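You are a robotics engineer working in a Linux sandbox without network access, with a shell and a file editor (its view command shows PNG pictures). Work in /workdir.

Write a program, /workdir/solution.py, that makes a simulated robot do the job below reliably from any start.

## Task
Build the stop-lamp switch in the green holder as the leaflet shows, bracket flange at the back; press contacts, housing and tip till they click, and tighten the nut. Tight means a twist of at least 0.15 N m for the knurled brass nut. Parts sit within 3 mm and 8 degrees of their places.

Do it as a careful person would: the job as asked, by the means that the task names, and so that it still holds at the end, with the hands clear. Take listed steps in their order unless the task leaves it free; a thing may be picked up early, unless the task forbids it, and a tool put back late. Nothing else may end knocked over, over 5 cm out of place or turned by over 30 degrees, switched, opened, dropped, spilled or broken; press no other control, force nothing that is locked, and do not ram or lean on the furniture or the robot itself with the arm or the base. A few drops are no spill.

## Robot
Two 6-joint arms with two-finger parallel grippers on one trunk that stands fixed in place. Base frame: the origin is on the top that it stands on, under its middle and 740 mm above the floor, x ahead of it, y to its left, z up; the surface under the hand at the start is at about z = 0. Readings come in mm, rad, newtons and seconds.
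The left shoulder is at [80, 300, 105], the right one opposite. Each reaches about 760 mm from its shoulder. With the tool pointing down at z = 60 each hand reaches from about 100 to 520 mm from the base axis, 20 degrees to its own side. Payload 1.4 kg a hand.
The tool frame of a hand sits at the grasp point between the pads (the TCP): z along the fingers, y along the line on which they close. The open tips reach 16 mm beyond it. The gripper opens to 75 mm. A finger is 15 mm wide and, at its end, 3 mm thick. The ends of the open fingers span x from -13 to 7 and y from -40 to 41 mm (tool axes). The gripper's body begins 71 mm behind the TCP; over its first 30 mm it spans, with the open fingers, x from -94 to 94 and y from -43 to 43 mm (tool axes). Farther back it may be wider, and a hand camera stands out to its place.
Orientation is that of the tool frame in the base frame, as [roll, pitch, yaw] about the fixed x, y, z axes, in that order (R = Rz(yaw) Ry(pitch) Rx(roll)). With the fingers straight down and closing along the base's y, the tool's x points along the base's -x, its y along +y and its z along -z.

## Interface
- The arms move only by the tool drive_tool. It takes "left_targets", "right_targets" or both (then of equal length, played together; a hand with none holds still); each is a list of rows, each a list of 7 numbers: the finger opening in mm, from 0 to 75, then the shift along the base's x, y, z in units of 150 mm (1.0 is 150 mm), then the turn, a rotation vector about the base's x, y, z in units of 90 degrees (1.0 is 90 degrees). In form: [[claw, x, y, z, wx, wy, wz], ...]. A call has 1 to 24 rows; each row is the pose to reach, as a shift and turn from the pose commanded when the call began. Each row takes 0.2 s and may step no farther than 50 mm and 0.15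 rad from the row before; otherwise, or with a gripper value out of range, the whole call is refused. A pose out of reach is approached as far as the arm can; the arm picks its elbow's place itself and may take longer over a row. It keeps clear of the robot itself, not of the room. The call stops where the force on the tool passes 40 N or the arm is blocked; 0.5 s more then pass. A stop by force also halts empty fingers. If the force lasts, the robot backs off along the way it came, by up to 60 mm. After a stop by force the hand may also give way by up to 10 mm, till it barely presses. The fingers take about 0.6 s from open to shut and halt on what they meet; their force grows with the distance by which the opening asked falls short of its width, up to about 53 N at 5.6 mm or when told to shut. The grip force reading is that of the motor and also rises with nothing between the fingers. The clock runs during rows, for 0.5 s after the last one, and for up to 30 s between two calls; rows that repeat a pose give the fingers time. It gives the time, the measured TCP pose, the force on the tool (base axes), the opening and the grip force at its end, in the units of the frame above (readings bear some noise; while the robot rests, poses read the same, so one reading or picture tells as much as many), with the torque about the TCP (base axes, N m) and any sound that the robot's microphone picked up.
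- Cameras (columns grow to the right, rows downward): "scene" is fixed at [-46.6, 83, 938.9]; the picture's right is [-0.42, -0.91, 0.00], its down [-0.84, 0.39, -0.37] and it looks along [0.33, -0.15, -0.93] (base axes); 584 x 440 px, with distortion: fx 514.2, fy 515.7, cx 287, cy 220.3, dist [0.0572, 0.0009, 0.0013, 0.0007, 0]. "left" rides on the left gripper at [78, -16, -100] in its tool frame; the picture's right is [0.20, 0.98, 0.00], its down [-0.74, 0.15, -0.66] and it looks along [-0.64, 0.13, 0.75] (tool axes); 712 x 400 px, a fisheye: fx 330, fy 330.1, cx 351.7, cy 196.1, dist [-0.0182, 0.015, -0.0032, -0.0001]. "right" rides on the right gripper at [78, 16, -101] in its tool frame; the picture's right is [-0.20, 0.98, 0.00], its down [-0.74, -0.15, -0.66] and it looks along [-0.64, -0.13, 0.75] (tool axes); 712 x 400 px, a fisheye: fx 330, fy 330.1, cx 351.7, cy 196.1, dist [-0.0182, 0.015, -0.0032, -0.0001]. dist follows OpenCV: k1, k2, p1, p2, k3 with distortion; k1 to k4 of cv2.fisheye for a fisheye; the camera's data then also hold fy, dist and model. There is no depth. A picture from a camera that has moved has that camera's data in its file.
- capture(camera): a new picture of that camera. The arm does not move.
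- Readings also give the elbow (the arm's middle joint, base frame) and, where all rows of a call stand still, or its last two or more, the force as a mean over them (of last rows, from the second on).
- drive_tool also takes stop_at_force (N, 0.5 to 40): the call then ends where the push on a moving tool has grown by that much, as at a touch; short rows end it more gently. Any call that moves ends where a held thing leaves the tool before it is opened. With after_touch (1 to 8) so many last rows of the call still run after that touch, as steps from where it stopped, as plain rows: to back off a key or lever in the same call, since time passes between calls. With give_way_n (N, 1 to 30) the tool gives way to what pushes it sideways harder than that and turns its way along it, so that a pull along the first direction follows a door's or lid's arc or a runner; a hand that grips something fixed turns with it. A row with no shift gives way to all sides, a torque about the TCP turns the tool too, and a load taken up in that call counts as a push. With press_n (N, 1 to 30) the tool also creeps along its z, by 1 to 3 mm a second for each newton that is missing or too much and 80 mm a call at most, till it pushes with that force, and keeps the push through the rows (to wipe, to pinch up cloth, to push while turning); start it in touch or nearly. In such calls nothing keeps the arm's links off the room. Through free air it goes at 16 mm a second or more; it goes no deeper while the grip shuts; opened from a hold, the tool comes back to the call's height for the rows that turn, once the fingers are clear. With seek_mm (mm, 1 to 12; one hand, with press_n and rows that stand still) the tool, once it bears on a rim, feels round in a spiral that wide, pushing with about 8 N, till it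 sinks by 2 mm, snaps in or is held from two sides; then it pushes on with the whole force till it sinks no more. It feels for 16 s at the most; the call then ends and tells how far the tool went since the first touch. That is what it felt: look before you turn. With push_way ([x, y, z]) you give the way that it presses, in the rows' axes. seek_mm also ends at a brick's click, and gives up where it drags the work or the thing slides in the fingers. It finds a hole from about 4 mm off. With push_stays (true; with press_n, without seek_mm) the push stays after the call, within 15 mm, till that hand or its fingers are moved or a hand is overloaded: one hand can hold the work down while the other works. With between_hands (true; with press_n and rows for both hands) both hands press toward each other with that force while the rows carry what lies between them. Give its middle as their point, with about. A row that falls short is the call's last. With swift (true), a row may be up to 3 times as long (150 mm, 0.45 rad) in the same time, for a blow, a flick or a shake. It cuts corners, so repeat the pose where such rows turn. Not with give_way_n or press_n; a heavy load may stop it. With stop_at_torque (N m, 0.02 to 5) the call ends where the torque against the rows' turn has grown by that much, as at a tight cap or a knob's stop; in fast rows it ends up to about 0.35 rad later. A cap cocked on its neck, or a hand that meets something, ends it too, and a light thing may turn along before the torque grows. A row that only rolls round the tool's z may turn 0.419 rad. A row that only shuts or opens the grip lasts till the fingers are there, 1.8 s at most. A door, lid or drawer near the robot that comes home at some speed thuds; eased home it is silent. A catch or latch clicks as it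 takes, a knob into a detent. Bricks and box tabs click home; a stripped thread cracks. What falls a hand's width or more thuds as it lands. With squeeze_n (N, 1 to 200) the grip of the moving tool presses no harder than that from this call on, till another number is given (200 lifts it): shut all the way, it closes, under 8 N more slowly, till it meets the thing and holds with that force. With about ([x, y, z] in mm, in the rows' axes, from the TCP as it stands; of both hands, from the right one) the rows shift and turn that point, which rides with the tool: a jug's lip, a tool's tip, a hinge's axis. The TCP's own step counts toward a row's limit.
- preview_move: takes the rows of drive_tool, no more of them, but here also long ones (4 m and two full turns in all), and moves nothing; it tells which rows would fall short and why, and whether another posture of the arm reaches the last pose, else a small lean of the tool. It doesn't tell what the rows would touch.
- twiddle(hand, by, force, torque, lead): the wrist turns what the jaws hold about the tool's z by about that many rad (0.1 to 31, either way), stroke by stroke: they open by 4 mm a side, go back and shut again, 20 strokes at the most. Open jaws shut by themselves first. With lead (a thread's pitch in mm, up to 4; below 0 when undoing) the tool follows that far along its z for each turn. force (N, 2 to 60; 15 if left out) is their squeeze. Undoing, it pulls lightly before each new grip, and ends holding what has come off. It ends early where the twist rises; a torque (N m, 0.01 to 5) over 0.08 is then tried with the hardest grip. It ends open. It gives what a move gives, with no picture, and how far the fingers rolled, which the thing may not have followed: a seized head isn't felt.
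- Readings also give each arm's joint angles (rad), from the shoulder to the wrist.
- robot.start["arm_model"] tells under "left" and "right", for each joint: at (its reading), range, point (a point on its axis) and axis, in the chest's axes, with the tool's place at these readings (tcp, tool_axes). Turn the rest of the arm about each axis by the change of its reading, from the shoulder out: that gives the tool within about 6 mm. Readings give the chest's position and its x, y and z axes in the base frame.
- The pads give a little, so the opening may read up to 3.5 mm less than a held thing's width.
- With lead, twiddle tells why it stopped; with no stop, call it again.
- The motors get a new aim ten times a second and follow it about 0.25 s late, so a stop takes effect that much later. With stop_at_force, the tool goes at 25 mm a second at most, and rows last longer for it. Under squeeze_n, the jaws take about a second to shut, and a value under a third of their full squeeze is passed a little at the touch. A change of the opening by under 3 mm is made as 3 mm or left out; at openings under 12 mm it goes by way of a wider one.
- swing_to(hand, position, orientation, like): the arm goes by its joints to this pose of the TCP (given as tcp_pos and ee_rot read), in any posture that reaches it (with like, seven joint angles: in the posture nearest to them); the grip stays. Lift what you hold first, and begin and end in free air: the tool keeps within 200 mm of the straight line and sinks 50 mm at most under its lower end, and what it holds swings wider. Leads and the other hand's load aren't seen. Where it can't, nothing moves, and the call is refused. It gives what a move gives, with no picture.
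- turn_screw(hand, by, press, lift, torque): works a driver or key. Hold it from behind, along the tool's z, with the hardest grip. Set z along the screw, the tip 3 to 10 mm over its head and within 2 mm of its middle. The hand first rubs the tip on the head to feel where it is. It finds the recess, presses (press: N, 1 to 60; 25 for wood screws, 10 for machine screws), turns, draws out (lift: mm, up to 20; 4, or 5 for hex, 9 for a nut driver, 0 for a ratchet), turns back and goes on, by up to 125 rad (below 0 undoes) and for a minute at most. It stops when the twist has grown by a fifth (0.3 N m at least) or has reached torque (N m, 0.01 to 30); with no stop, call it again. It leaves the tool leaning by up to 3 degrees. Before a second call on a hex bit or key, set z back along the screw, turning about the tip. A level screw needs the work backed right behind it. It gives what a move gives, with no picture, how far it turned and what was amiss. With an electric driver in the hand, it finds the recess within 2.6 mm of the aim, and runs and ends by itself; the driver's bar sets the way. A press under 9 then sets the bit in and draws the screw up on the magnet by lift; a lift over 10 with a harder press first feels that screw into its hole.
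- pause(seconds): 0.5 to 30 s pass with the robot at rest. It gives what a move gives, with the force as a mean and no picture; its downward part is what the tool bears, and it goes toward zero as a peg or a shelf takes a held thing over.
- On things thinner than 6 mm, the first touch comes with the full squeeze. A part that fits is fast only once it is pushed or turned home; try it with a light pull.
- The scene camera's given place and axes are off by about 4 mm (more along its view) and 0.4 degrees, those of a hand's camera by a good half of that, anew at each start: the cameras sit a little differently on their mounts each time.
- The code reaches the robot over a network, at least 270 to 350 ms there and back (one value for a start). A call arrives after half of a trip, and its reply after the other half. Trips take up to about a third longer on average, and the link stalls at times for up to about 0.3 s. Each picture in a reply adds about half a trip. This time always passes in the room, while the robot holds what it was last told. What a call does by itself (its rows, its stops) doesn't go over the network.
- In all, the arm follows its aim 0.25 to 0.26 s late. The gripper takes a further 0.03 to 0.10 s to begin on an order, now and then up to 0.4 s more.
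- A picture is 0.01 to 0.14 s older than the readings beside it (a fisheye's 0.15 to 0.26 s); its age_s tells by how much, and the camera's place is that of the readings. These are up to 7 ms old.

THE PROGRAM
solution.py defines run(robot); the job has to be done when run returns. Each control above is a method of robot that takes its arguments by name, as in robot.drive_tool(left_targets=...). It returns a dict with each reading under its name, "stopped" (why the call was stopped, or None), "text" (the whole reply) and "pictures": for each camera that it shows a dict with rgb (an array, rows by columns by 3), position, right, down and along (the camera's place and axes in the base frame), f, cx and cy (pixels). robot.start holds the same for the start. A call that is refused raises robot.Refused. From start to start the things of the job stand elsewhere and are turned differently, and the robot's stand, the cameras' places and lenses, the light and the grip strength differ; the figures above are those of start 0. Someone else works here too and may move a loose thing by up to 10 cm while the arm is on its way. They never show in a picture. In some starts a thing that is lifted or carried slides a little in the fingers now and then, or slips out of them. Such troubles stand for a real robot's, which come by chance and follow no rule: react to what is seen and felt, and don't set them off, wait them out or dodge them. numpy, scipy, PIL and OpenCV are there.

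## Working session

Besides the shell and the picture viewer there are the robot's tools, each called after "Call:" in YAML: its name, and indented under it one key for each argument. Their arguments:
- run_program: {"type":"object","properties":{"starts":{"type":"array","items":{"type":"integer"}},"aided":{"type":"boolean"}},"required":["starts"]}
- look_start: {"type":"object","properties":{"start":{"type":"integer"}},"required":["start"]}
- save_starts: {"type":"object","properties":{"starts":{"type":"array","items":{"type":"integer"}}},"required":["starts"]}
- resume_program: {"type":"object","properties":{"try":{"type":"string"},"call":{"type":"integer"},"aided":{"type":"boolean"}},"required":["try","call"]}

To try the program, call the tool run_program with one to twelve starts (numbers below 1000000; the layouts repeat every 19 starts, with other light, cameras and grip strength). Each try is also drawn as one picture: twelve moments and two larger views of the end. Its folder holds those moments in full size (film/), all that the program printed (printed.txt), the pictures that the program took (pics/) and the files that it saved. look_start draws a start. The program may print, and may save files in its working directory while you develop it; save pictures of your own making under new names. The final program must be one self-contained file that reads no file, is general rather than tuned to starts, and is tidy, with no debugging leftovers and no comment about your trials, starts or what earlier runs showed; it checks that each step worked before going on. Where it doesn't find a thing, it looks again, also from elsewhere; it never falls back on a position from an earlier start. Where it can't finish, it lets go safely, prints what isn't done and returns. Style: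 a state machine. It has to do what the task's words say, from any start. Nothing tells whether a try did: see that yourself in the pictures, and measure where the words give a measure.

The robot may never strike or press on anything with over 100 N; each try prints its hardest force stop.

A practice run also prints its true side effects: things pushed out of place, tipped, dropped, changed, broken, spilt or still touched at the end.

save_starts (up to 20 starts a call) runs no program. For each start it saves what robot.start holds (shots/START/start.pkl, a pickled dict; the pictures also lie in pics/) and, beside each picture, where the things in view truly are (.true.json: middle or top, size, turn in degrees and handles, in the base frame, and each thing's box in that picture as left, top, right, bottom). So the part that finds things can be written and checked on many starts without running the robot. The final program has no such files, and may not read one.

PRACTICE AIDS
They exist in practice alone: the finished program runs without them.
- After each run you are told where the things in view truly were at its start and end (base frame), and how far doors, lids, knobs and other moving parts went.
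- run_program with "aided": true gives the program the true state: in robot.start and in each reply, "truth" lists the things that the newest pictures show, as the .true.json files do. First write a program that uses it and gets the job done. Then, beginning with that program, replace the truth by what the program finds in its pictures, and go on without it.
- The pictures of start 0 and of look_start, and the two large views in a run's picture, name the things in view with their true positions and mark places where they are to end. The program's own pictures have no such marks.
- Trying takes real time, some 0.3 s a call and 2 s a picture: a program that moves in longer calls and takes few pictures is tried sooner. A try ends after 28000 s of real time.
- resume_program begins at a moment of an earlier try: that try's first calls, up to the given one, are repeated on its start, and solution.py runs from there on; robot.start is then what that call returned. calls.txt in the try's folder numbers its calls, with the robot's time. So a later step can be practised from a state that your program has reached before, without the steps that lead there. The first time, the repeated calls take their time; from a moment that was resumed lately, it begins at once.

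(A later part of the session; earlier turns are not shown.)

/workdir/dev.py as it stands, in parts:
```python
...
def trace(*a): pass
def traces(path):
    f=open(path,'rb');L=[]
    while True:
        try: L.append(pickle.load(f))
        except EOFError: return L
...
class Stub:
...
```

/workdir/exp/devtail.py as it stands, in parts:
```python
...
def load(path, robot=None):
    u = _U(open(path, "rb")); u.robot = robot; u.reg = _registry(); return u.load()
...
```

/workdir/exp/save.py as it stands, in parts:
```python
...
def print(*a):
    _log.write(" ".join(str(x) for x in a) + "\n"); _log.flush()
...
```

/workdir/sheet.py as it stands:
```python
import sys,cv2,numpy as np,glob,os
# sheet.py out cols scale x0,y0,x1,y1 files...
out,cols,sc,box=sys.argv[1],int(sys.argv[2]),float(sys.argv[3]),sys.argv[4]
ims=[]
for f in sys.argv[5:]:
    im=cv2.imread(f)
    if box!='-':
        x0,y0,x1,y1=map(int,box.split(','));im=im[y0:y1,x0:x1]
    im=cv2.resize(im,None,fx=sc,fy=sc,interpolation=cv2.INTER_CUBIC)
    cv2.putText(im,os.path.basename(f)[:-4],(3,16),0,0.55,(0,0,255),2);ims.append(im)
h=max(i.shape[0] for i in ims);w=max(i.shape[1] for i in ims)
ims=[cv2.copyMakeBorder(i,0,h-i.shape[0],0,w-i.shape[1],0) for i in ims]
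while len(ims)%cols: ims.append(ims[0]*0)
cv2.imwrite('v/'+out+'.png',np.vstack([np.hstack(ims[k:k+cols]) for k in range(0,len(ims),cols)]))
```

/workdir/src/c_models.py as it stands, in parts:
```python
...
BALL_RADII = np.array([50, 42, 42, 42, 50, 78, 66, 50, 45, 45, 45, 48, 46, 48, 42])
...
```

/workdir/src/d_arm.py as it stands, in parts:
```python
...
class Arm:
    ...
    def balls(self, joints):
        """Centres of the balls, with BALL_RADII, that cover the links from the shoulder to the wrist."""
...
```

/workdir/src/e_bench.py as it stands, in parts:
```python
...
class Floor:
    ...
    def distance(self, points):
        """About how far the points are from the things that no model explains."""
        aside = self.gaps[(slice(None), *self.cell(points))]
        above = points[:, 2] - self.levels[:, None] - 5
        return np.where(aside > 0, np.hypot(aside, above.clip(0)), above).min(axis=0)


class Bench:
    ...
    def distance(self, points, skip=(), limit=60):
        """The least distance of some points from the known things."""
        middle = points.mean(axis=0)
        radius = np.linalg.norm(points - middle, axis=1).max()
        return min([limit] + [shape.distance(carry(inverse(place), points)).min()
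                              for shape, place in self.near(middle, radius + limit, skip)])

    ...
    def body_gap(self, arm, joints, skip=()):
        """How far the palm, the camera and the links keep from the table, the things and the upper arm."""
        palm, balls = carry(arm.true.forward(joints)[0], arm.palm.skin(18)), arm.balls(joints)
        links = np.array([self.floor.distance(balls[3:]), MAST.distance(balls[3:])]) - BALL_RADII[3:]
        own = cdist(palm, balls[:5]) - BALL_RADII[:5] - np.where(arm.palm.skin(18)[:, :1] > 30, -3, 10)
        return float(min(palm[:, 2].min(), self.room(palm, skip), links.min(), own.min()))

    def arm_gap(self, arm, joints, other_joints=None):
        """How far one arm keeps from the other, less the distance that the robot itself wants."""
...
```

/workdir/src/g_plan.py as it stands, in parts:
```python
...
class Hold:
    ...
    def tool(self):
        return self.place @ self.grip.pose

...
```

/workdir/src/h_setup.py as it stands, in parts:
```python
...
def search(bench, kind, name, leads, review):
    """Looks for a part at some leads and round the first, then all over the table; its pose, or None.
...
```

```bash
cd /workdir && grep -v "^\[[0-9]*\] \(take\|register\|move\|press\|host\|weigh\)" runs/034_start58/log.txt | cut -c1-200 | sed -n '71,110p'; ls runs/034_start58/snap | grep plunger | grep jpg | head; python3 - <<'E'
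from dev import *
import json,glob
for n in (1,13,20,32,39,51,58):
    f=glob.glob(f'shots/{n}/**/*scene*.true.json',recursive=True)
    if f:
        d=json.load(open(f[0])); d=d if isinstance(d,list) else d.get('things',d)
        print(n,[ (t) for t in d if 'plunger' in str(t.get('name',''))])
E
sed -n '/^class Kind/,$p' src/c_models.py; grep -n "def plunger_shape" -A6 src/c_models.py; grep -n "def holder_shape" -A22 src/c_models.py
```

```text
[298] == find plunger t=510 cpu=65 mem=288
[301] locate plunger 0 []
[303] locate plunger 3 [(0.38, '<-38.3 -54.7 14.0 t95 y97>'), (0.15, '<-66.0 -116.4 6.0 t95 y115>'), (0.1, '<-10.2 32.8 6.0 t95 y-3>')]
[305] locate plunger 3 [(0.29, '<152.9 -199.2 6.0 t95 y-92>'), (0.26, '<-60.3 -355.9 5.9 t95 y89>'), (0.16, '<30.4 -45.1 6.0 t95 y-87>')]
[307] locate plunger 3 [(0.18, '<-33.9 70.2 10.8 t95 y-86>'), (0.12, '<-32.1 -42.0 6.0 t95 y85>'), (0.09, '<-18.6 -19.7 6.0 t95 y97>')]
[309] locate plunger 4 [(0.22, '<-36.4 76.8 6.0 t95 y-84>'), (0.19, '<-82.1 -171.6 5.9 t95 y178>'), (0.15, '<-28.3 9.6 6.0 t95 y-2>')]
[311] locate plunger 3 [(0.33, '<115.4 -197.2 5.9 t95 y77>'), (0.19, '<-35.0 -110.5 6.0 t95 y-94>'), (0.16, '<8.0 -47.0 6.0 t95 y-92>')]
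[313] locate plunger 7 [(0.26, '<-16.0 36.6 14.0 t95 y96>'), (0.16, '<-71.9 137.3 6.0 t95 y5>'), (0.15, '<-32.5 -33.8 6.0 t95 y179>')]
[315] locate plunger 5 [(0.24, '<-77.3 156.2 10.9 t95 y7>'), (0.22, '<-80.6 -117.5 6.0 t95 y8>'), (0.18, '<-80.4 -91.0 6.0 t95 y6>')]
[318] locate plunger 7 [(0.46, '<-7.4 42.6 14.0 t95 y66>'), (0.27, '<18.0 -27.3 29.0 t95 y-87>'), (0.2, '<-33.7 74.6 10.8 t95 y-84>')]
[322] leaning 0.55 0.52 <-7.6 43.0 13.3 t94 y59>
[322] inspect plunger 0.55 <-8.1 43.0 14.0 t95 y66>
[322] way inf 21773 202
[322] shove left <45.3 31.4 24.5 t133 y129> [-47.12  19.52   0.  ]
[325] sight 0.61 [] True (-0.0 -0.4 0.1 | -0.0 -0.0 -0.6)
[338] EXTRA drive_tool {'the left forearm leant on something, up to 4 N': ''}
[339] EXTRA drive_tool {'the left forearm leant on something, up to 6 N': ''}
[340] EXTRA drive_tool {'the left forearm leant on something, up to 6 N': ''}
[341] EXTRA drive_tool {'the left forearm leant on something, up to 6 N': ''}
[346] == find plunger t=578 cpu=86 mem=299
[349] locate plunger 4 [(0.5, '<-7.9 42.7 14.0 t95 y67>'), (0.27, '<-29.5 -27.6 29.0 t95 y94>'), (0.21, '<-73.7 157.5 10.9 t95 y4>')]
[353] leaning 0.57 0.53 <-7.3 43.1 12.9 t94 y59>
[353] inspect plunger 0.57 <-8.0 43.1 14.0 t95 y66>
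[355] locate plunger 5 [(0.57, '<-7.8 42.5 14.0 t95 y66>'), (0.13, '<-29.0 12.7 6.0 t95 y1>'), (0.12, '<-18.1 -18.8 6.0 t95 y177>')]
[357] locate plunger 4 [(0.56, '<-8.0 42.9 14.0 t95 y66>'), (0.23, '<-33.6 73.4 10.8 t95 y-86>'), (0.05, '<-62.9 81.6 14.8 t0 y0>')]
[359] locate plunger 2 [(0.64, '<-7.7 42.9 14.0 t95 y65>'), (0.1, '<-20.3 -18.1 6.0 t95 y177>')]
[364] leaning 0.58 0.44 <-7.7 42.2 13.1 t96 y59>
[364] inspect plunger 0.58 <-8.2 43.2 14.0 t95 y66>
[366] locate plunger 5 [(0.39, '<-14.0 40.5 14.0 t95 y75>'), (0.23, '<-36.1 71.7 10.8 t95 y-90>'), (0.14, '<-17.5 24.6 6.0 t95 y7>')]
[366] way inf 21781 202
[366] shove left <33.1 28.4 27.0 t150 y178> [-47.12  19.52   0.  ]
[369] sight 0.64 [] True (0.5 -0.4 -0.0 | -0.1 -0.2 -0.7)
[390] == find plunger t=684 cpu=108 mem=299
[393] locate plunger 3 [(0.35, '<22.3 28.7 14.0 t95 y-93>'), (0.3, '<-29.7 -27.6 29.0 t95 y94>'), (0.19, '<-70.8 130.6 6.0 t95 y-4>')]
[395] locate plunger 4 [(0.12, '<-31.1 -25.8 6.0 t95 y-180>'), (0.12, '<-16.4 22.9 6.0 t95 y7>'), (0.1, '<-55.6 178.2 14.9 t0 y0>')]
[397] locate plunger 5 [(0.32, '<-24.7 34.4 14.0 t95 y86>'), (0.2, '<-32.6 77.0 6.0 t95 y-84>'), (0.16, '<180.1 50.8 6.0 t95 y149>')]
[399] locate plunger 2 [(0.63, '<-21.9 43.3 14.0 t95 y68>'), (0.1, '<-20.1 -17.6 6.0 t95 y177>')]
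[403] leaning 0.5 0.52 <-21.8 43.2 13.6 t91 y64>
[403] inspect plunger 0.5 <-21.9 43.2 14.0 t95 y68>
[405] locate plunger 5 [(0.39, '<-27.5 39.6 14.0 t95 y77>'), (0.23, '<-71.9 112.8 10.8 t95 y-1>'), (0.14, '<-17.5 25.3 6.0 t95 y7>')]
0322_plunger_find.jpg
0325_plunger_shove.jpg
0353_plunger_find.jpg
0364_plunger_find.jpg
0369_plunger_shove.jpg
0403_plunger_find.jpg
0415_plunger_find.jpg
0434_plunger_shove.jpg
0463_plunger_find.jpg
0468_plunger_shove.jpg
1 [{'name': 'black plunger', 'centre': [309.0, -36.0, 28.0], 'size': [11.0, 11.0, 41.0], 'yaw': -43.0, 'tilt': 0, 'foot_top_z': [8.0, 49.0], 'box': [271, 246, 277, 264]}, {'name': 'fifth switch plunger', 'centre': [405.0, 286.0, 31.0], 'handles': [[409.0, 285.0, 35.0]], 'moves': 'slides', 'axis': [-0.64, 0.23, -0.73], 'now': 0.0, 'shut_open': [0.0, 8.0], 'box': [75, 368, 82, 378]}, {'name': 'sixth switch plunger', 'centre': [406.0, 225.0, 31.0], 'handles': [[409.0, 225.0, 35.0]], 'moves': 'slides', 'axis': [-0.68, -0.08, -0.73], 'now': 0.0, 'shut_open': [0.0, 8.0]}, {'name': 'third switch plunger', 'centre': [325.0, 286.0, 31.0], 'handles': [[329.0, 285.0, 35.0]], 'moves': 'slides', 'axis': [-0.64, 0.23, -0.73], 'now': 0.0, 'shut_open': [0.0, 8.0], 'box': [116, 403, 123, 410]}]
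13 [{'name': 'black plunger', 'centre': [300.0, -49.0, 28.0], 'size': [11.0, 11.0, 41.0], 'yaw': -161.0, 'tilt': 0, 'foot_top_z': [8.0, 49.0], 'box': [286, 264, 293, 283]}, {'name': 'fifth switch plunger', 'centre': [405.0, 286.0, 31.0], 'handles': [[409.0, 285.0, 35.0]], 'moves': 'slides', 'axis': [-0.64, 0.23, -0.73], 'now': 0.0, 'shut_open': [0.0, 8.0], 'box': [83, 392, 90, 402]}, {'name': 'sixth switch plunger', 'centre': [406.0, 225.0, 31.0], 'handles': [[409.0, 225.0, 35.0]], 'moves': 'slides', 'axis': [-0.68, -0.08, -0.73], 'now': 0.0, 'shut_open': [0.0, 8.0], 'box': [116, 359, 125, 367]}, {'name': 'third switch plunger', 'centre': [325.0, 286.0, 31.0], 'handles': [[329.0, 285.0, 35.0]], 'moves': 'slides', 'axis': [-0.64, 0.23, -0.73], 'now': 0.0, 'shut_open': [0.0, 8.0], 'box': [128, 419, 136, 430]}]
class Kind:
    """A kind of thing: its shape, colour and symmetry, how it can lie and how it can be held.

    A pinch is a closing axis, the width along it and the points, best first, to close on.
    A thin thing has a direction and its thickness in that direction.
    Doubles are the turns that only small marks on the thing give away.
    """

    def __init__(self, shape, tint, fold, centre, pinches=(), flips=False, thin=None, doubles=()):
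        self.shape, self.tint, self.fold, self.flips = shape, tint, fold, flips
        self.centre = np.array(centre, float)
        self.corners = np.vstack(shape.corners)
        self.size = 2 * np.linalg.norm(self.corners - self.centre, axis=1).max()
        self.rests = sorted((rest for rest in self.find_rests() if self.steadiness(rest) > 0.09),
                            key=lambda rest: self.steadiness(rest) < 0.12)
        self.doubles = [pose(self.centre) @ spun(axis, angle * DEG) @ pose(-self.centre) for axis, angle in doubles]
        pitches = np.arange(-24, 24) * 7.5 * DEG
        self.grips = [Grip(pinch(axis, point, pitch, depth), width, 0.4 * rank + cost + 2 * (axis is Z))
                      for axis, width, points in pinches for rank, point in enumerate(points)
                      for depth, cost in ((4.5, 0), (2.5, 0.4), (0.9, 1.5)) for pitch in pitches]
        if thin is None:
            self.grips = [grip for grip in self.grips if self.between(grip.pose, shape.skin(1.5)).max(initial=0) > 3.3]
            for grip in self.grips if fold == 0 else ():
                bite = 0.5 * len(self.between(grip.pose, np.arange(0.25, shape.high[2], 0.5)[:, None] * Z))
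                grip.cost += 1.8 * max(0, abs(grip.pose[2, 0]) - 0.5) * max(0, 8 - bite)
        else:
            across, thickness = thin
            self.grips += [Grip(skim(axis, point, pitch, up, thickness), width, 1.4 + 0.4 * rank)
                           for axis, width, points in pinches for rank, point in enumerate(points)
                           for up in (across, -across) for pitch in pitches
                           if pinch(axis, point, pitch, 0)[:3, 2] @ up < (-0.85 if thickness < 3 else -0.6)]

    @staticmethod
    def between(tool, points):
        """For those of some points that lie between the fingers, how far they are from the tips."""
        x, _, z = carry(inverse(tool), points).T
        return TIP - z[(z < TIP) & (x < 6) & (x > TIP_BACK + z - TIP)]

    def variants(self, place):
        """The poses that are the same as this one to the eye."""
        if self.fold == 0 and abs(place[2, 2]) < 0.9:
            level = place[:3, :3].T @ np.cross(Z, place[:3, 2])
            return [place @ spun(Z, heading(level)) @ twin for twin in self.twins(2)]
        return [place @ twin for twin in self.twins(24)]

    def twins(self, steps=1):
        """The turns that leave the thing looking the same; a round one has as many as asked."""
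        count = self.fold or steps
        turns = [spun(Z, 2 * np.pi * index / count) for index in range(count)]
        over = pose(self.centre) @ spun(X, np.pi) @ pose(-self.centre)
        return turns + [over @ t for t in turns] * self.flips

    def find_rests(self):
        """Poses on the plane z = 0 that the thing keeps, the most upright first."""
        hull = ConvexHull(self.corners).equations
        depths = -(hull[:, :3] @ self.centre + hull[:, 3])
        downs = []
        for plane, depth in sorted(zip(hull, depths), key=lambda pair: pair[0][2]):
            foot = self.centre + depth * plane[:3]
            stable = (hull[:, :3] @ foot + hull[:, 3]).max() < 0.01
            alike = [twin[:3, :3] @ plane[:3] for twin in self.twins(64)]
            if stable and all(angle_between(a, b) > 9 * DEG for a in alike for b, _ in downs):
                downs.append((plane[:3], depth))
        rests = []
        for down, depth in downs:
            rotation = turn_onto(down, -Z) if down[2] < 0.999 else turn(X * np.pi)
            rests.append(pose(depth * Z - rotation @ self.centre, rotation))
        return rests

    def steadiness(self, rest):
        """The tilt that a resting thing takes without falling over; a round one may roll."""
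        corners = carry(rest, self.corners)
        feet = corners[corners[:, 2] < 0.25][:, :2]
        if self.fold == 0 and abs(rest[2, 2]) < 0.5:
            return np.ptp(feet, axis=0).max() / self.size
        margin = cv2.pointPolygonTest(cv2.convexHull(np.float32(feet)), (0.0, 0.0), True)
        return margin / carry(rest, self.centre)[2]

    def tilts(self, rest):
        """Poses, standing on an edge, from which the thing falls back into a rest."""
        corners, height = carry(rest, self.corners), carry(rest, self.centre)[2]
        feet, across = corners[corners[:, 2] < 0.25], heading(rest[:3, np.abs(rest[2, :3]).argmin()])
        poses = []
        for way in (turn(Z * (across + quarter * np.pi / 2)) @ X for quarter in range(4)):
            most = min(50 * DEG, np.arctan2((feet @ way).max(), height) - 13 * DEG)
            for angle in [16 * DEG] * int(most > 25 * DEG) + [most] * int(most > 8 * DEG):
                tilted = spun(np.cross(Z, way), angle) @ rest
                poses.append(shifted(tilted, -carry(tilted, self.corners)[:, 2].min() * Z))
        return poses

    def play(self, place, tilt):
        """How far a resting thing may be tilted and turned from a pose; a sheet stands only in a slot."""
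        if self.shape.sheets and place[2, 2] > 0.9:
            return [min(tilt, 0.01)] * 2 + [0.01]
        return [tilt, tilt, 0.15 if self.fold else 0.002 + 0.13 * norm(place[:2, 2])]

    def yaws(self, rest):
        """The turns about the vertical that make a rest look different."""
        period = 2 * np.pi
        if abs(rest[2, 2]) > 0.99:
            period = period / self.fold if self.fold else 0.1
        elif self.flips:
            period = np.pi
        return np.arange(0, period - 0.01, 10 * DEG)


def on_axis(*heights):
    return [height * Z for height in heights]


BRACKET_POINTS = [(20.7, 0, 0), (21.3, 0, -2), (17, 0, -2), (19, 0, 1), (15, 0, 1), (9, 0, 1), (17, 0, -12)]
KINDS = {
    "base": Kind(base_shape(), "white", 2, (0, 0, 13), [(X, 28.1, on_axis(17.5, 13)), (Y, 34, on_axis(17.5, 13))]),
    "contact": Kind(contact_shape(), "yellow", 2, (0, 0, 16.2), [(X, 9.8, on_axis(24.5)), (Z, 28, on_axis(14))], thin=(Y, 1)),
    "spring": Kind(spring_shape(), "dark", 0, (0, 0, 6.95), [(X, 8.2, on_axis(13.7, 10, 7)), (Z, 13.5, on_axis(7))], flips=True),
    "slider": Kind(slider_shape(), "yellow", 4, (0, 0, 8), [(X, 15, on_axis(11, 8)), (Z, 15.9, on_axis(8))],
                   doubles=[(X, 180), (X, 90), (X, -90), (Y, 90), (Y, -90)]),
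    "plunger": Kind(plunger_shape(), "dark", 0, (0, 0, 20), [(X, 5.5, on_axis(31, 25))], thin=(Y, 5.5)),
    "housing": Kind(housing_shape(), "blue", 2, (0, 0, 22), [(X, 28.2, on_axis(25)), (Y, 34.1, on_axis(25))]),
    "bracket": Kind(bracket_shape(), "yellow", 1, (8.3, 0, -3.4),
                    [(Y, 26, BRACKET_POINTS), (-Y, 26, BRACKET_POINTS), (X, 32, [(2, 8, 1), (2, -8, 1)])]),
    "washer": Kind(washer_shape(), "grey", 0, (0, 0, 1), [(X, 23.8, on_axis(1))], flips=True, thin=(Z, 2)),
    "nut": Kind(nut_shape(), "yellow", 0, (0, 0, 4.4), [(X, 23.9, on_axis(6, 4.4)), (Z, 8.8, on_axis(4.4))], flips=True),
    "tip": Kind(tip_shape(), "red", 0, (0, 0, 6), [(X, 13.2, on_axis(7.5, 6)), (Z, 11.6, on_axis(5.8))],
                doubles=[(X, 180)]),
    "rack": Kind(RACK, "grey", 2, (0, 0, 10)),
    "stand": Kind(STAND, "grey", 1, (0, 0, 5))}

# Grips that cost this much serve only to fetch a part from a tight place, as the housing by its neck.
FERRY_COST = 6.0
KINDS["housing"].grips += [Grip(pinch(turn(Z * yaw) @ X, 45 * Z, pitch, 4.5), 11.6, FERRY_COST)
                           for yaw in np.arange(0, 180, 15) * DEG for pitch in np.arange(-6, 7) * 7.5 * DEG]
101:def plunger_shape():
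102-    shape = Shape(1).cone(4.4, 4.4, 0, 6.5, "dark", rims=(0,)).cone(10.8, 10.8, 6.5, 8.2, "dark")
103-    return shape.cone(5.5, 5.5, 8.2, 39.5, "dark", rims=()).cone(5.5, 3.6, 39.5, 41, "dark", rims=(1,))
104-
105-
106-def housing_shape():
107-    shape = Shape(1.3).box(28.2, 34.1, 0, 34.9, "blue").cone(11.6, 11.6, 34.9, 49.5, "grey", rims=(0,))
51:def holder_shape():
52-    shape = Shape(1.6).box(63.4, 89.3, 0.5, 8, "grey").box(40, 47.9, 8, 23, "green")
53-    shape.rim(16.75, 28.7, 23).rim(8.25, 36.2, 8, (-25.8, 0))
54-    for x, y in itertools.product((-22, 22), (-36, 36)):
55-        shape.cone(7.5, 7.5, 8, 10.9, "grey", (x, y), rims=(1,))
56-    return shape
57-
58-
59-def rack_shape():
60-    return Shape(2).box(43.7, 118.4, 0.3, 5, "grey").box(28, 110.8, 5, 21.4, "grey")
61-
62-
63-def stand_shape():
64-    shape = Shape(1.8).box(43.9, 120, 0.3, 4.9, "grey").box(21.9, 18, 4.9, 28, "grey", (1.1, 31.6))
65-    shape.cone(10.6, 10.6, 28, 33.4, "grey", (0, 31.6)).cone(16.5, 16.5, 4.9, 17, "dark", (0, -32.3))
66-    return shape.cone(9.4, 9.4, 17, 21.8, "dark", (0, -32.3), rims=(1,))
67-
68-
69-HOLDER, RACK, STAND = holder_shape(), rack_shape(), stand_shape()
70-MAST = Shape(10).cone(106, 106, 0, 58).cone(96, 96, 58, 140).cone(56, 56, 140, 700)
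71-FOOT = Shape(10).box(76, 204, 0, 12).cone(100, 100, 12, 110)
72-
73-
```

```bash
cd /workdir && cat src/g_plan.py
```

```text
# ---------------------------------------------------------------------------- choosing grips

FINGER_MARKS = [(6, 3, TIP), (1, 3, TIP), (TIP_BACK, 3, TIP), (6, 4.5, 4), (-13, 3.5, 7), (-22, 4, -2), (6, 6.5, -10)]
STOPOVER_COST = 5.0


class Site:
    """A pose in which a part is taken or left, the lift above it and how far it may fall.

    A part that is left on an edge tips over into another site.
    """

    def __init__(self, name, kind, place, lift, drop=0.0, final=False, lean_cost=1.0, margin=3, tips_to=None):
        self.name, self.kind, self.place, self.tips_to = name, kind, place, tips_to
        self.lift, self.drop, self.final, self.lean_cost, self.margin = lift, drop, final, lean_cost, margin
        self.toll = 0 if final else STOPOVER_COST
        if tips_to:
            self.toll += 1.5 + 3 * norm(gap(place, tips_to.place)[3:])

    def holds(self, bench, arm, grips, takes):
        """The holds that pass the quick tests; takes tells whether for taking, for leaving or for both."""
        poses = np.array([grip.pose for grip in grips])
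        widths = np.array([grip.width for grip in grips])
        result = []
        for place in self.kind.variants(self.place):
            tools, rooms = place @ poses, {}
            ends = (tools[:, 2, :3] @ FINGER_ENDS.T).min(axis=1) + tools[:, 2, 3]
            ends = ends - np.abs(tools[:, 2, 1]) * (widths / 2 + 2) + self.drop
            hand = (tools[:, 2, :3] @ HAND_ENDS.T).min(axis=1) + tools[:, 2, 3]
            upright = np.flatnonzero((tools[:, 2, 2] < -0.48) & (np.abs(tools[:, 2, 1]) < 0.5)
                                     & (ends > -0.3) & (hand > self.margin))
            for index, doubt in zip(upright, self.crowding(bench, tools[upright], widths[upright])):
                tool = tools[index]
                attitude = (self, arm, *tool[:3, :2].round(2).ravel())
                if attitude not in rooms:
                    rooms[attitude] = min(arm.true.room(arm.true.guess(shifted(tool, lift * Z)) - arm.true.errors[:6])
                                          for lift in (0, self.lift))
                if rooms[attitude] > 0.01:
                    lean = np.arccos(min(1, -tool[2, 2])) / (25 * DEG)
                    cost = self.lean_cost * lean ** 2 + 6 * max(0, 0.16 - rooms[attitude]) + 2 * abs(tool[2, 1])
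                    result += [Hold(attitude, grips[index], place, taking, cost, doubt) for taking in takes]
        return result

    def crowding(self, bench, tools, widths):
        """A quick guess of what the things round the site add to the cost of each pose of the tool."""
        marks = np.array([(x, side * y, z) for x, y, z in FINGER_MARKS for side in (-1, 1)])
        local = marks + np.sign(marks * Y) * (widths[:, None, None] / 2 + 3)
        points = local @ tools[:, :3, :3].transpose(0, 2, 1) + tools[:, None, :3, 3] + (4 + self.drop) * Z
        gaps = np.full(len(tools), 8.0)
        for shape, place in bench.near(self.place[:3, 3], self.kind.size / 2 + 40, (self.name,)):
            apart = shape.distance(carry(inverse(place), points.reshape(-1, 3)))
            gaps = np.minimum(gaps, apart.reshape(-1, len(marks)).min(axis=1))
        return 0.6 * (4 - gaps).clip(0) + 4 * (gaps < -1)


class Hold:
    """One grip on a part at one site, to take it or to leave it there, and what that costs."""

    __slots__ = "attitude grip place taking site arm cost doubt checked opening drop".split()

    def __init__(self, attitude, grip, place, taking, cost, doubt):
        self.attitude, self.grip, self.place, self.taking = attitude, grip, place, taking
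        self.site, self.arm = attitude[:2]
        self.cost = cost + (grip.cost if taking else self.site.toll)
        self.doubt, self.checked, self.opening, self.drop = doubt, False, grip.width + 8, 0.0

    @property
    def tool(self):
        return self.place @ self.grip.pose

    @property
    def twin(self):
        return inverse(self.site.place) @ self.place

    def check(self, bench):
        """Adds what tight room costs; infinite where the hand doesn't fit."""
        site, tool = self.site, self.tool
        self.checked, plain, self.cost = True, self.cost, np.inf
        body = bench.hand_room(self.arm, tool, site.lift, site.name, site.margin)
        if body < site.margin:
            return
        shunned = sum(norm(gap(other, tool) * [1, 1, 1, 25, 25, 25]) < 14 for other in bench.shunned)
        self.cost = plain + 2.5 * shunned ** 2 + 0.15 * max(0, 15 - body) + self.fit_fingers(bench)

    def fit_fingers(self, bench):
        """Chooses the opening and the drop; gives what the lack of room round the fingers costs."""
        site, width, skip = self.site, self.grip.width, (self.site.name,)
        if self.taking and bench.finger_gap(self.tool, width + 1.5, things=[(site.kind.shape, self.place)]) < 0:
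            return np.inf
        flat = np.ptp(carry(self.place, site.kind.corners)[:, 2]) < 3
        spares, best = (9, 6, 4.5) if self.taking or site.tips_to else (5, 3.6), np.inf
        drops = np.linspace(0, site.drop, 4) if site.drop and not self.taking else [0]
        for spare, drop in itertools.product(spares, drops):
            extra = 0.25 * (spares[0] - spare) + 0.2 * drop
            if extra >= best:
                continue
            tool = shifted(self.tool, drop * Z)
            near = min(bench.finger_gap(tool, opening, skip) for opening in (width, width + spare))
            if near < (-0.3 if flat else 0.4):
                continue
            aside = min(bench.finger_gap(shifted(tool, lift * Z), width + spare, skip) for lift in (3, 8, 16))
            tips = np.vstack([carry(tool @ place, FINGER.skin(7)) for place in finger_places(width + spare)])
            unknown = bench.floor.distance(tips).min()
            extra += 0.4 * max(0, 1.5 - near) + 0.6 * max(0, 4 - aside) + 0.5 * max(0, 5 - unknown)
            if aside > 0.4 and unknown > -3 and extra < best:
                best, self.opening, self.drop = extra, width + spare, drop
        return best


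def cheapest_chain(bench, holds, start, seat):
    """About the cheapest chain of holds from a site, or from a hand's grip, to the seat; and its cost.

    Holds are checked only as a chain needs them. One that disappoints casts doubt on those of its attitude.
    """
    nodes, attitudes = {seat: 0, start: 1}, {}
    links = [(hold.site.tips_to or hold.site, (hold.arm, hold.grip))[::1 if hold.taking else -1] for hold in holds]
    tails, heads = np.int32([[nodes.setdefault(node, len(nodes)) for node in link] for link in links]).reshape(-1, 2).T
    groups = np.array([attitudes.setdefault(hold.attitude, len(attitudes)) for hold in holds])
    unchecked = np.array([not hold.checked for hold in holds])
    costs = np.array([hold.cost + hold.doubt * (not hold.checked) for hold in holds])
    for checks in range(900):
        weights, ahead = costs + unchecked * (0.4 + 0.012 * checks), np.r_[0, np.full(len(nodes) - 1, np.inf)]
        for _ in range(8):
            np.minimum.at(ahead, tails, weights + ahead[heads])
        if np.isinf(ahead[1]):
            break
        chain = []
        while not chain or heads[chain[-1]]:
            node = heads[chain[-1]] if chain else 1
            chain.append(np.where(tails == node, weights + ahead[heads], np.inf).argmin())
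        if not unchecked[chain].any():
            return [holds[index] for index in chain], costs[chain].sum()
        for index in chain[-1:] + chain:
            if unchecked[index]:
                holds[index].check(bench)
                surprise = holds[index].cost - costs[index]
                costs[index], unchecked[index] = holds[index].cost, False
                costs[unchecked & (groups == groups[index])] += np.clip(0.3 * surprise, 0, 0.7)
                if np.isinf(surprise):
                    break
    return None, np.inf


def spot_cost(bench, name, kind, arm, spot):
    """How poor a place on the table is for a hand to leave a part for the right hand."""
    radius = norm((spot - bench.right.base)[:2])
    room = bench.room(np.array([spot + 3 * Z]), (name,), 110) - kind.size / 2
    stretch = max(0, norm((spot - arm.base)[:2]) - 380)
    tight = 3 * max(0, 45 - room) + 0.7 * max(0, 90 - room) + 1000 * (room < 15)
    return tight + 0.6 * abs(radius - 255) + stretch + 0.15 * norm(spot - bench.holder[:3, 3])


def free_spots(bench, name, kind, arm):
    """Yields bare places on the table, well apart, where this hand may leave a part for the right hand."""
    spots = sorted((np.array([x, y, 0.0]) for x in range(120, 420, 12) for y in range(-400, 200, 12)),
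                   key=functools.partial(spot_cost, bench, name, kind, arm))
    while spots:
        yield spots[0]
        spots = [spot for spot in spots if norm(spot - spots[0]) > 85]


def stopovers(bench, seat, arm):
    """Yields groups of sites where a part may be left on its way, the likeliest first.

    A sheet may also lie on the rack with its head over the edge, where a hand can lean farther.
    """
    name, kind = seat.name, seat.kind
    rests = [rest for rest in kind.rests if kind.steadiness(rest) > 0.41]
    if kind.shape.sheets and "rack" in bench.things:
        rack, head = bench.things["rack"][1], heading(rests[0][:3, 2])
        edges = [(side * 11, y, np.pi * (side < 0)) for side in (-1, 1) for y in (-40, -20, 0, 20, 40)]
        edges += [(0, side * 52.4, side * np.pi / 2) for side in (-1, 1)]
        places = [rack @ pose((x, y, RACK.high[2]), turn(Z * (yaw - head))) @ rests[0] for x, y, yaw in edges]
        yield [Site(name, kind, place, 30, margin=6) for place in places
               if bench.distance(carry(place, kind.shape.skin(2)) + 5 * Z, (name,)) > 4]
    for spot in itertools.islice(free_spots(bench, name, kind, arm), 5):
        frames = [(rest, pose(spot, turn(Z * yaw))) for rest in rests for yaw in kind.yaws(rest)[::2]]
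        sites = [Site(name, kind, frame @ rest, 30, drop=1.0, margin=6) for rest, frame in frames]
        yield sites
        yield [Site(name, kind, frame @ tilted, 30, drop=5.0, margin=6, tips_to=site)
               for site, (rest, frame) in zip(sites, frames) for tilted in kind.tilts(rest)]


def best_way(bench, seat, source=None, arm=None, grip=None, toll=0.0):
    """The holds that bring a part to its seat, from a site or from a hand's grip; or None.

    Stopovers are added till the way is cheap enough. The toll is for keeping the grip to the end.
    """
    grips, arms = seat.kind.grips, (bench.right, bench.left)
    firm = [grip for grip in grips if grip.cost < FERRY_COST]
    takes = [hold for hand in arms if source for hold in source.holds(bench, hand, grips, [True])]
    if source:
        start, arm = source, arms[bool(source.place[1, 3] > bench.holder[1, 3] + 60)]
        holds = seat.holds(bench, bench.right, firm, [False]) + takes
    else:
        start, holds = (arm, grip), seat.holds(bench, arm, [grip], [False]) if arm is bench.right else []
        for hold in holds:
            hold.cost += toll
    way, cost = cheapest_chain(bench, holds, start, seat)
    if cost > STOPOVER_COST + 3 and not source:
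        holds += seat.holds(bench, bench.right, firm, [False])
    for count, sites in enumerate(stopovers(bench, seat, arm) if cost > STOPOVER_COST + 3 else ()):
        for site, hand in itertools.product(sites, arms):
            if norm((site.place[:3, 3] - hand.base)[:2]) < 500:
                holds += site.holds(bench, hand, grips, [False] if site.tips_to else [True, False])
                holds += site.holds(bench, hand, [grip], [False]) if hand is arm and not source else []
        way, cost = min((way, cost), cheapest_chain(bench, holds, start, seat), key=lambda found: found[1])
        if cost < 14 + 9 * count or len(holds) > 250000 or (source and all(np.isinf(hold.cost) for hold in takes)):
            break
    note("way", round(cost, 1), len(holds), sum(h.checked for h in holds), *[show_hold(bench, hold) for hold in way or []])  # dev
    return way


def way_to_shove(bench, name, kind):
    """An arm, a pose of its shut fingers beside a part and a shift that pushes the part to a better place; or None."""
    place = bench.things[name][1]
    skin, centre = carry(place, kind.shape.skin(3)) + Z, carry(place, kind.centre)
    level, hemmed = bench.support(centre), min(0.5, bench.distance(skin, (name,)) - 1)
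    shifts = [length * turn(Z * angle) @ X for angle in np.arange(0, 360, 22.5) * DEG for length in (25, 45)]
    shifts = [shift for shift in shifts
              if all(bench.distance(skin + share * shift, (name,)) > hemmed for share in (0.2, 0.45, 0.7, 1))]
    shifts.sort(key=lambda shift: spot_cost(bench, name, kind, bench.right, (centre + shift) * [1, 1, 0]))
    angles = sorted(itertools.product(np.arange(-90, 91, 45), np.arange(-30, 46, 15), np.arange(-45, 46, 15)),
                    key=lambda a: np.hypot(a[1], a[2]) + 0.05 * abs(a[0]))
    arms = sorted((bench.right, bench.left), key=lambda arm: abs(norm((centre - arm.base)[:2]) - 300))
    for shift, angle, arm in itertools.product(shifts, angles, arms):
        tool = pose(rotation=arm.attitude(centre, *np.array(angle) * DEG))
        ends, way = carry(tool, FINGER_ENDS), unit(shift)
        behind = ((centre - skin) @ way).max() + 10
        tool = shifted(tool, (centre - behind * way - carry(tool, TIP * Z)) * [1, 1, 0] + (level + 2 - ends[:, 2].min()) * Z)
        tools = [shifted(tool, share * (shift + 6 * way)) for share in (0, 1, 0.5)]
        if (carry(tool, HAND_ENDS)[:, 2].min() > level + 10
                and all(bench.hand_room(arm, at, 25, name, 6) >= 6 for at in tools[:2])
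                and all(bench.finger_gap(shifted(tool, lift * Z), 0) > 1.8 for lift in (0, 8, 16))
                and all(bench.finger_gap(at, 0, (name,)) > 1.8 for at in tools[1:])):
            return arm, tool, shift + 6 * way
    return None


def way_to_watch(bench, shape, place, busy):
    """Waypoints to where the left camera sees a part and the holder from the side, or None."""
    arm, target = bench.left, carry(place, np.vstack(shape.corners).mean(axis=0))
    right_tool = bench.right.true.forward(busy[0])[0]
    right_eye = carry(right_tool, bench.right.mount[:3, 3])
    covers = bench.right.solids(right_tool) + bench.near(target, 200)
    lowest = carry(place, shape.skin(3))
    lowest = lowest[lowest[:, 2] < lowest[:, 2].min() + 14]
    marks = carry(bench.holder, HOLDER.points[HOLDER.points[:, 2] > 7][::12]) + 0.5 * Z

    def merit(eye):
        shares = []
        for points in (lowest, marks):
            hidden = np.zeros(len(points), bool)
            for thing, at in covers:
                hidden |= thing.hides(carry(inverse(at), points), carry(inverse(at), eye), -0.3)
            shares.append(1 - hidden.mean())
        across = np.sin(angle_between(eye - target, right_eye - target))
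        return shares[0] * min(1, 2 * shares[1]) * across * (200 / norm(eye - target)) ** 0.7

    def framed(camera):
        seen = unit(carry(inverse(camera), [target, bench.holder[:3, 3] + 15 * Z]))
        aside = np.abs(seen[:, 0])
        return ((aside < 0.68) & (seen[:, 1] > -0.42) & (seen[:, 1] < np.minimum(0.3, 0.8 * aside - 0.08))
                & (seen[:, 2] > 0)).all()

    def free(joints):
        return all(bench.arm_gap(arm, joints, other) > 9 for other in busy) and bench.clearance(arm, joints) > 8

    toward = heading(arm.base - target)
    eyes = [target + distance * np.array([np.cos(toward + a) * np.cos(e), np.sin(toward + a) * np.cos(e), np.sin(e)])
            for distance in (200, 230, 260, 300) for a in np.arange(-40, 41, 13) * DEG
            for e in np.array([13, 21, 30, 40]) * DEG]
    camera = arm.tool @ arm.mount
    staying = merit(camera[:3, 3]) if framed(camera) and free(arm.joints) else 0
    for value, eye in sorted(((merit(eye), eye) for eye in eyes), key=lambda e: -e[0]):
        if staying > 0.8 * value:
            break
        options = []
        for lean, spin in itertools.product(np.arange(2, 80, 9) * DEG, np.arange(-100, 101, 25) * DEG):
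            rotation = arm.attitude(eye, spin, lean)
            tool = pose(eye - rotation @ arm.mount[:3, 3], rotation)
            tips = carry(tool, TIP * Z)
            if tips[2] > bench.ceiling + 12 and tips[1] > target[1] + 35 and framed(tool @ arm.mount):
                options.append((-norm((tips - right_tool[:3, 3])[:2]), tool))
        for _, tool in sorted(options, key=lambda option: option[0])[:4]:
            joints = arm.reach(tool)
            path = bench.route(arm, joints, 7) if joints is not None and free(joints) else None
            if path is not None:
                return path
    return [] if staying else None
```

```bash
cd /workdir && S=runs/034_start58/snap; python3 sheet.py a 3 0.8 - $S/0322_plunger_find.jpg $S/0353_plunger_find.jpg $S/0364_plunger_find.jpg $S/0403_plunger_find.jpg $S/0415_plunger_find.jpg $S/0463_plunger_find.jpg; grep -l "" runs/*start{1,13,20,32,39,51}/log.txt 2>/dev/null; grep -h "locate plunger\|inspect plunger" runs/*start{20,32,39,51}/log.txt 2>/dev/null | cut -c1-150 | head -30
```

```text
runs/021_start20/log.txt
runs/023_start20/log.txt
runs/033_start20/log.txt
runs/025_start32/log.txt
runs/027_start39/log.txt
runs/028_start51/log.txt
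[68] locate plunger 45 [(0.76, '<-8.9 43.6 8.1 t0 y-0>'), (0.34, '<161.0 -136.0 0.0 t0 y-0>'), (0.33, '<163.6 -95.1 -0.0 t1 y-0>')]
[68] locate plunger 45 [(np.float64(0.29), '<-38.4 -5.2 14.0 t95 y6>'), (0.25, '<-29.7 -27.8 29.0 t95 y94>'), (np.float64(0.24), '<-59.0 -356.4 6.0 t9
[68] locate plunger 38 [(np.float64(0.71), '<-18.6 32.0 10.9 t0 y-0>'), (np.float64(0.44), '<-16.9 27.5 -0.0 t0 y-0>'), (np.float64(0.33), '<-127.0 -4
[68] locate plunger 39 [(np.float64(0.73), '<-8.9 43.7 8.0 t0 y-0>'), (np.float64(0.67), '<-9.2 43.5 8.0 t0 y-0>'), (np.float64(0.27), '<-34.4 -9.6 -0
[68] locate plunger 42 [(np.float64(0.67), '<-18.2 31.0 8.0 t0 y0>'), (np.float64(0.32), '<-125.9 -49.3 -0.0 t0 y0>'), (0.25, '<-4.3 -10.7 23.0 t0 y0>
```

View /workdir/v/a.png

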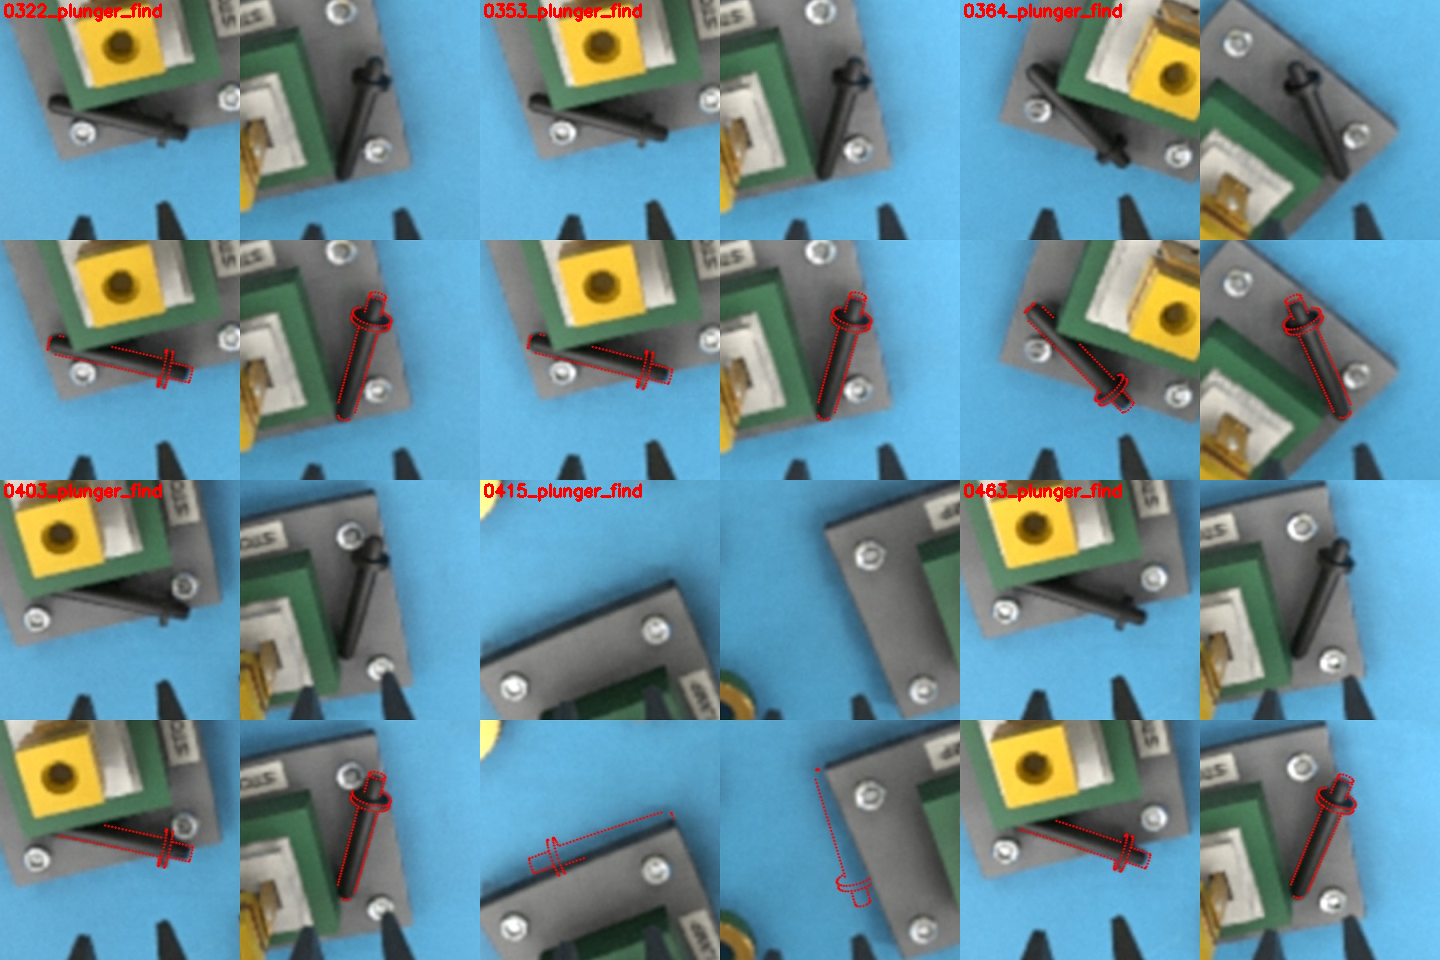

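```bash
cd /workdir && ls runs/034_start58/ck | grep -i "plunger" | head -5; python3 - <<'E'
from dev import *
import glob
f=sorted(glob.glob('runs/034_start58/ck/*plunger_shove*'))[0]
job=load(f,Stub())['job']; b=job.bench
T=[t for t in traces('runs/034_start58/trace.pkl') if 336<=t['call']<=342]
np.set_printoptions(precision=0,suppress=True,linewidth=200)
for t in T[2:3]:
    q=t['read']; B=b.left.balls(q)
    print(t['call'],t['side'],np.round(q,2).tolist())
    print(np.c_[B,BALL_RADII,b.floor.distance(B)-BALL_RADII,B[:,2]-BALL_RADII])
    print('arm gap',b.arm_gap(b.left,q), b.body_gap(b.left,q), b.right.tool[:3,3])
E
python3 - <<'E'
import json,glob
d=json.load(open(glob.glob('/workdir/shots/1/**/*scene*.true.json',recursive=True)[0])); d=d if isinstance(d,list) else d.get('things',d)
for t in d: print(t['name'],t.get('centre',t.get('top')),t.get('size'))
E
```

```text
0298_plunger_find.pkl
0322_plunger_plan.pkl
0322_plunger_shove.pkl
0346_plunger_find.pkl
0366_plunger_plan.pkl
338 left [0.6, 0.97, 0.98, 1.19, 0.7, -0.3]
[[ 94. 286. 105.  50.  38.  55.]
 [130. 261. 135.  42.  78.  93.]
 [166. 236. 164.  42.  95. 122.]
 [202. 210. 194.  42. 114. 152.]
 [237. 185. 223.  50. 136. 173.]
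 [273. 160. 253.  78. 142. 175.]
 [304. 139. 303.  66. 208. 237.]
 [339. 114. 286.  50. 215. 236.]
 [373.  90. 268.  45. 219. 223.]
 [408.  66. 251.  45. 176. 206.]
 [443.  41. 234.  45. 134. 189.]
 [478.  17. 217.  48.  97. 169.]
 [507.  -4. 141.  46.  33.  95.]
 [537. -24. 140.  48.   4.  92.]
 [460.  -2. 119.  42.  45.  77.]]
arm gap -59.07246962495128 4.13478012114345 [335. -41.  96.]
white terminal base [363.0, -43.0, 14.0] [34.0, 28.0, 28.0]
steel spring [358.0, 44.0, 7.0] [8.0, 8.0, 14.0]
yellow slider [410.0, 160.0, 8.0] [15.0, 15.0, 16.0]
black plunger [309.0, -36.0, 28.0] [11.0, 11.0, 41.0]
pedal bracket [106.0, -115.0, 2.0] [26.0, 32.0, 22.0]
steel washer [270.0, -228.0, 6.0] [23.0, 24.0, 2.0]
brass contact [263.0, 97.0, 20.0] [1.0, 10.0, 28.0]
brass contact [263.0, 59.0, 20.0] [1.0, 10.0, 28.0]
blue switch housing [247.0, -88.0, 26.0] [34.0, 28.0, 51.0]
knurled brass nut [326.0, -176.0, 5.0] [23.0, 24.0, 9.0]
red rubber tip [317.0, -325.0, 6.0] [14.0, 14.0, 12.0]
fifth switch plunger [405.0, 286.0, 31.0] None
white door switch [402.0, 287.0, 8.0] [45.0, 18.0, 28.0]
sixth switch plunger [406.0, 225.0, 31.0] None
third switch plunger [325.0, 286.0, 31.0] None
white door switch [402.0, 224.0, 8.0] [45.0, 18.0, 28.0]
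```

```bash
cd /workdir && python3 - <<'E'
import glob,re,collections
out=collections.defaultdict(list); host=collections.defaultdict(list)
for f in glob.glob('runs/03[34]_start*/log.txt')+glob.glob('runs/02[78]_start*/log.txt'):
    part=None;last=None
    for l in open(f):
        m=re.search(r'== (\w+) (\w+)',l)
        if m:
            if last is not None: out[part].append(last); last=None
            part=m.group(2)
        m=re.search(r'\] press (\d+) .*\(\S+ \S+ (\S+) \|',l)
        if m: last=min(float(m.group(2)),last if last is not None else 99)
        m=re.search(r'\] host (\w+) (\S+) (\d+)',l)
        if m: host[part,m.group(1)].append((float(m.group(2)),int(m.group(3))))
for k,v in out.items(): print(k,sorted(v))
import numpy as np
for k,v in host.items():
    a=np.array(v); big=a[a[:,1]>25]
    print(k,len(a),len(big),np.round(np.percentile(big[:,0],[0,2,5,20,50]),2) if len(big) else '')
E
sed -n '/^class Chain/,/def __init__/p' src/d_arm.py
```

```text
rightcontact [-6.7, -4.2, -3.8, -3.3, -2.9, -2.9, -2.7, -2.6, -2.2, -1.9, -1.9, -1.7, -1.7, -1.7, -1.7, -1.5, -1.4, -1.2, -1.2, -1.1, -1.0, -0.8, -0.8, -0.7, -0.7]
leftcontact [-9.4, -3.0, -2.9, -2.5, -2.3, -2.1, -1.8, -1.8, -1.6, -1.5, -1.4, -1.4, -1.3, -1.3, -1.3, -1.2, -1.2, -1.2, -1.0, -0.8, -0.8, -0.8, -0.5]
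housing [-3.3, -2.7, -2.0, -2.0, -2.0, -1.9, -1.9, -1.8, -1.7, -1.6, -1.6, -1.5, -1.5, -1.3, -1.3, -1.2, -1.2, -1.2, -1.0, -1.0]
tip [-26.5, -2.0, -1.9, -1.7, -1.3, -1.3, -1.1, -1.1, -0.9, -0.8, -0.5, -0.5, -0.4, -0.3, -0.2, -0.1, 1.3]
('rightcontact', 'base') 52 52 [0.75 0.76 0.79 0.82 0.84]
('leftcontact', 'base') 47 47 [0.76 0.79 0.8  0.82 0.84]
('spring', 'base') 58 58 [0.52 0.72 0.75 0.79 0.81]
('slider', 'base') 102 102 [0.7  0.72 0.74 0.79 0.82]
('plunger', 'slider') 40 40 [0.77 0.78 0.79 0.83 0.89]
('housing', 'base') 90 90 [0.29 0.34 0.42 0.58 0.74]
('housing', 'plunger') 90 47 [0.19 0.21 0.29 0.75 0.82]
('bracket', 'housing') 55 55 [0.56 0.59 0.62 0.66 0.69]
('bracket', 'plunger') 55 43 [0.11 0.18 0.2  0.37 0.57]
('washer', 'housing') 52 52 [0.4  0.47 0.51 0.57 0.61]
('washer', 'plunger') 52 42 [0.13 0.15 0.16 0.34 0.44]
('nut', 'housing') 52 52 [0.53 0.54 0.56 0.59 0.63]
('nut', 'plunger') 52 26 [0.14 0.16 0.19 0.48 0.63]
('tip', 'plunger') 37 34 [0.05 0.08 0.24 0.39 0.64]
class Chain:
    """An arm's kinematics, as the robot reads them or with their errors.

    The errors are the joints' zeros, the sag of three joints, the tool's seat and the base's place.
    """

    SPREAD = np.array([0.03] + [0.035] * 5 + [0.008] * 3 + [1.0, 1.0, 2.0] + [0.005] * 3 + [8.0] * 2)

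    def __init__(self, start, side):
```

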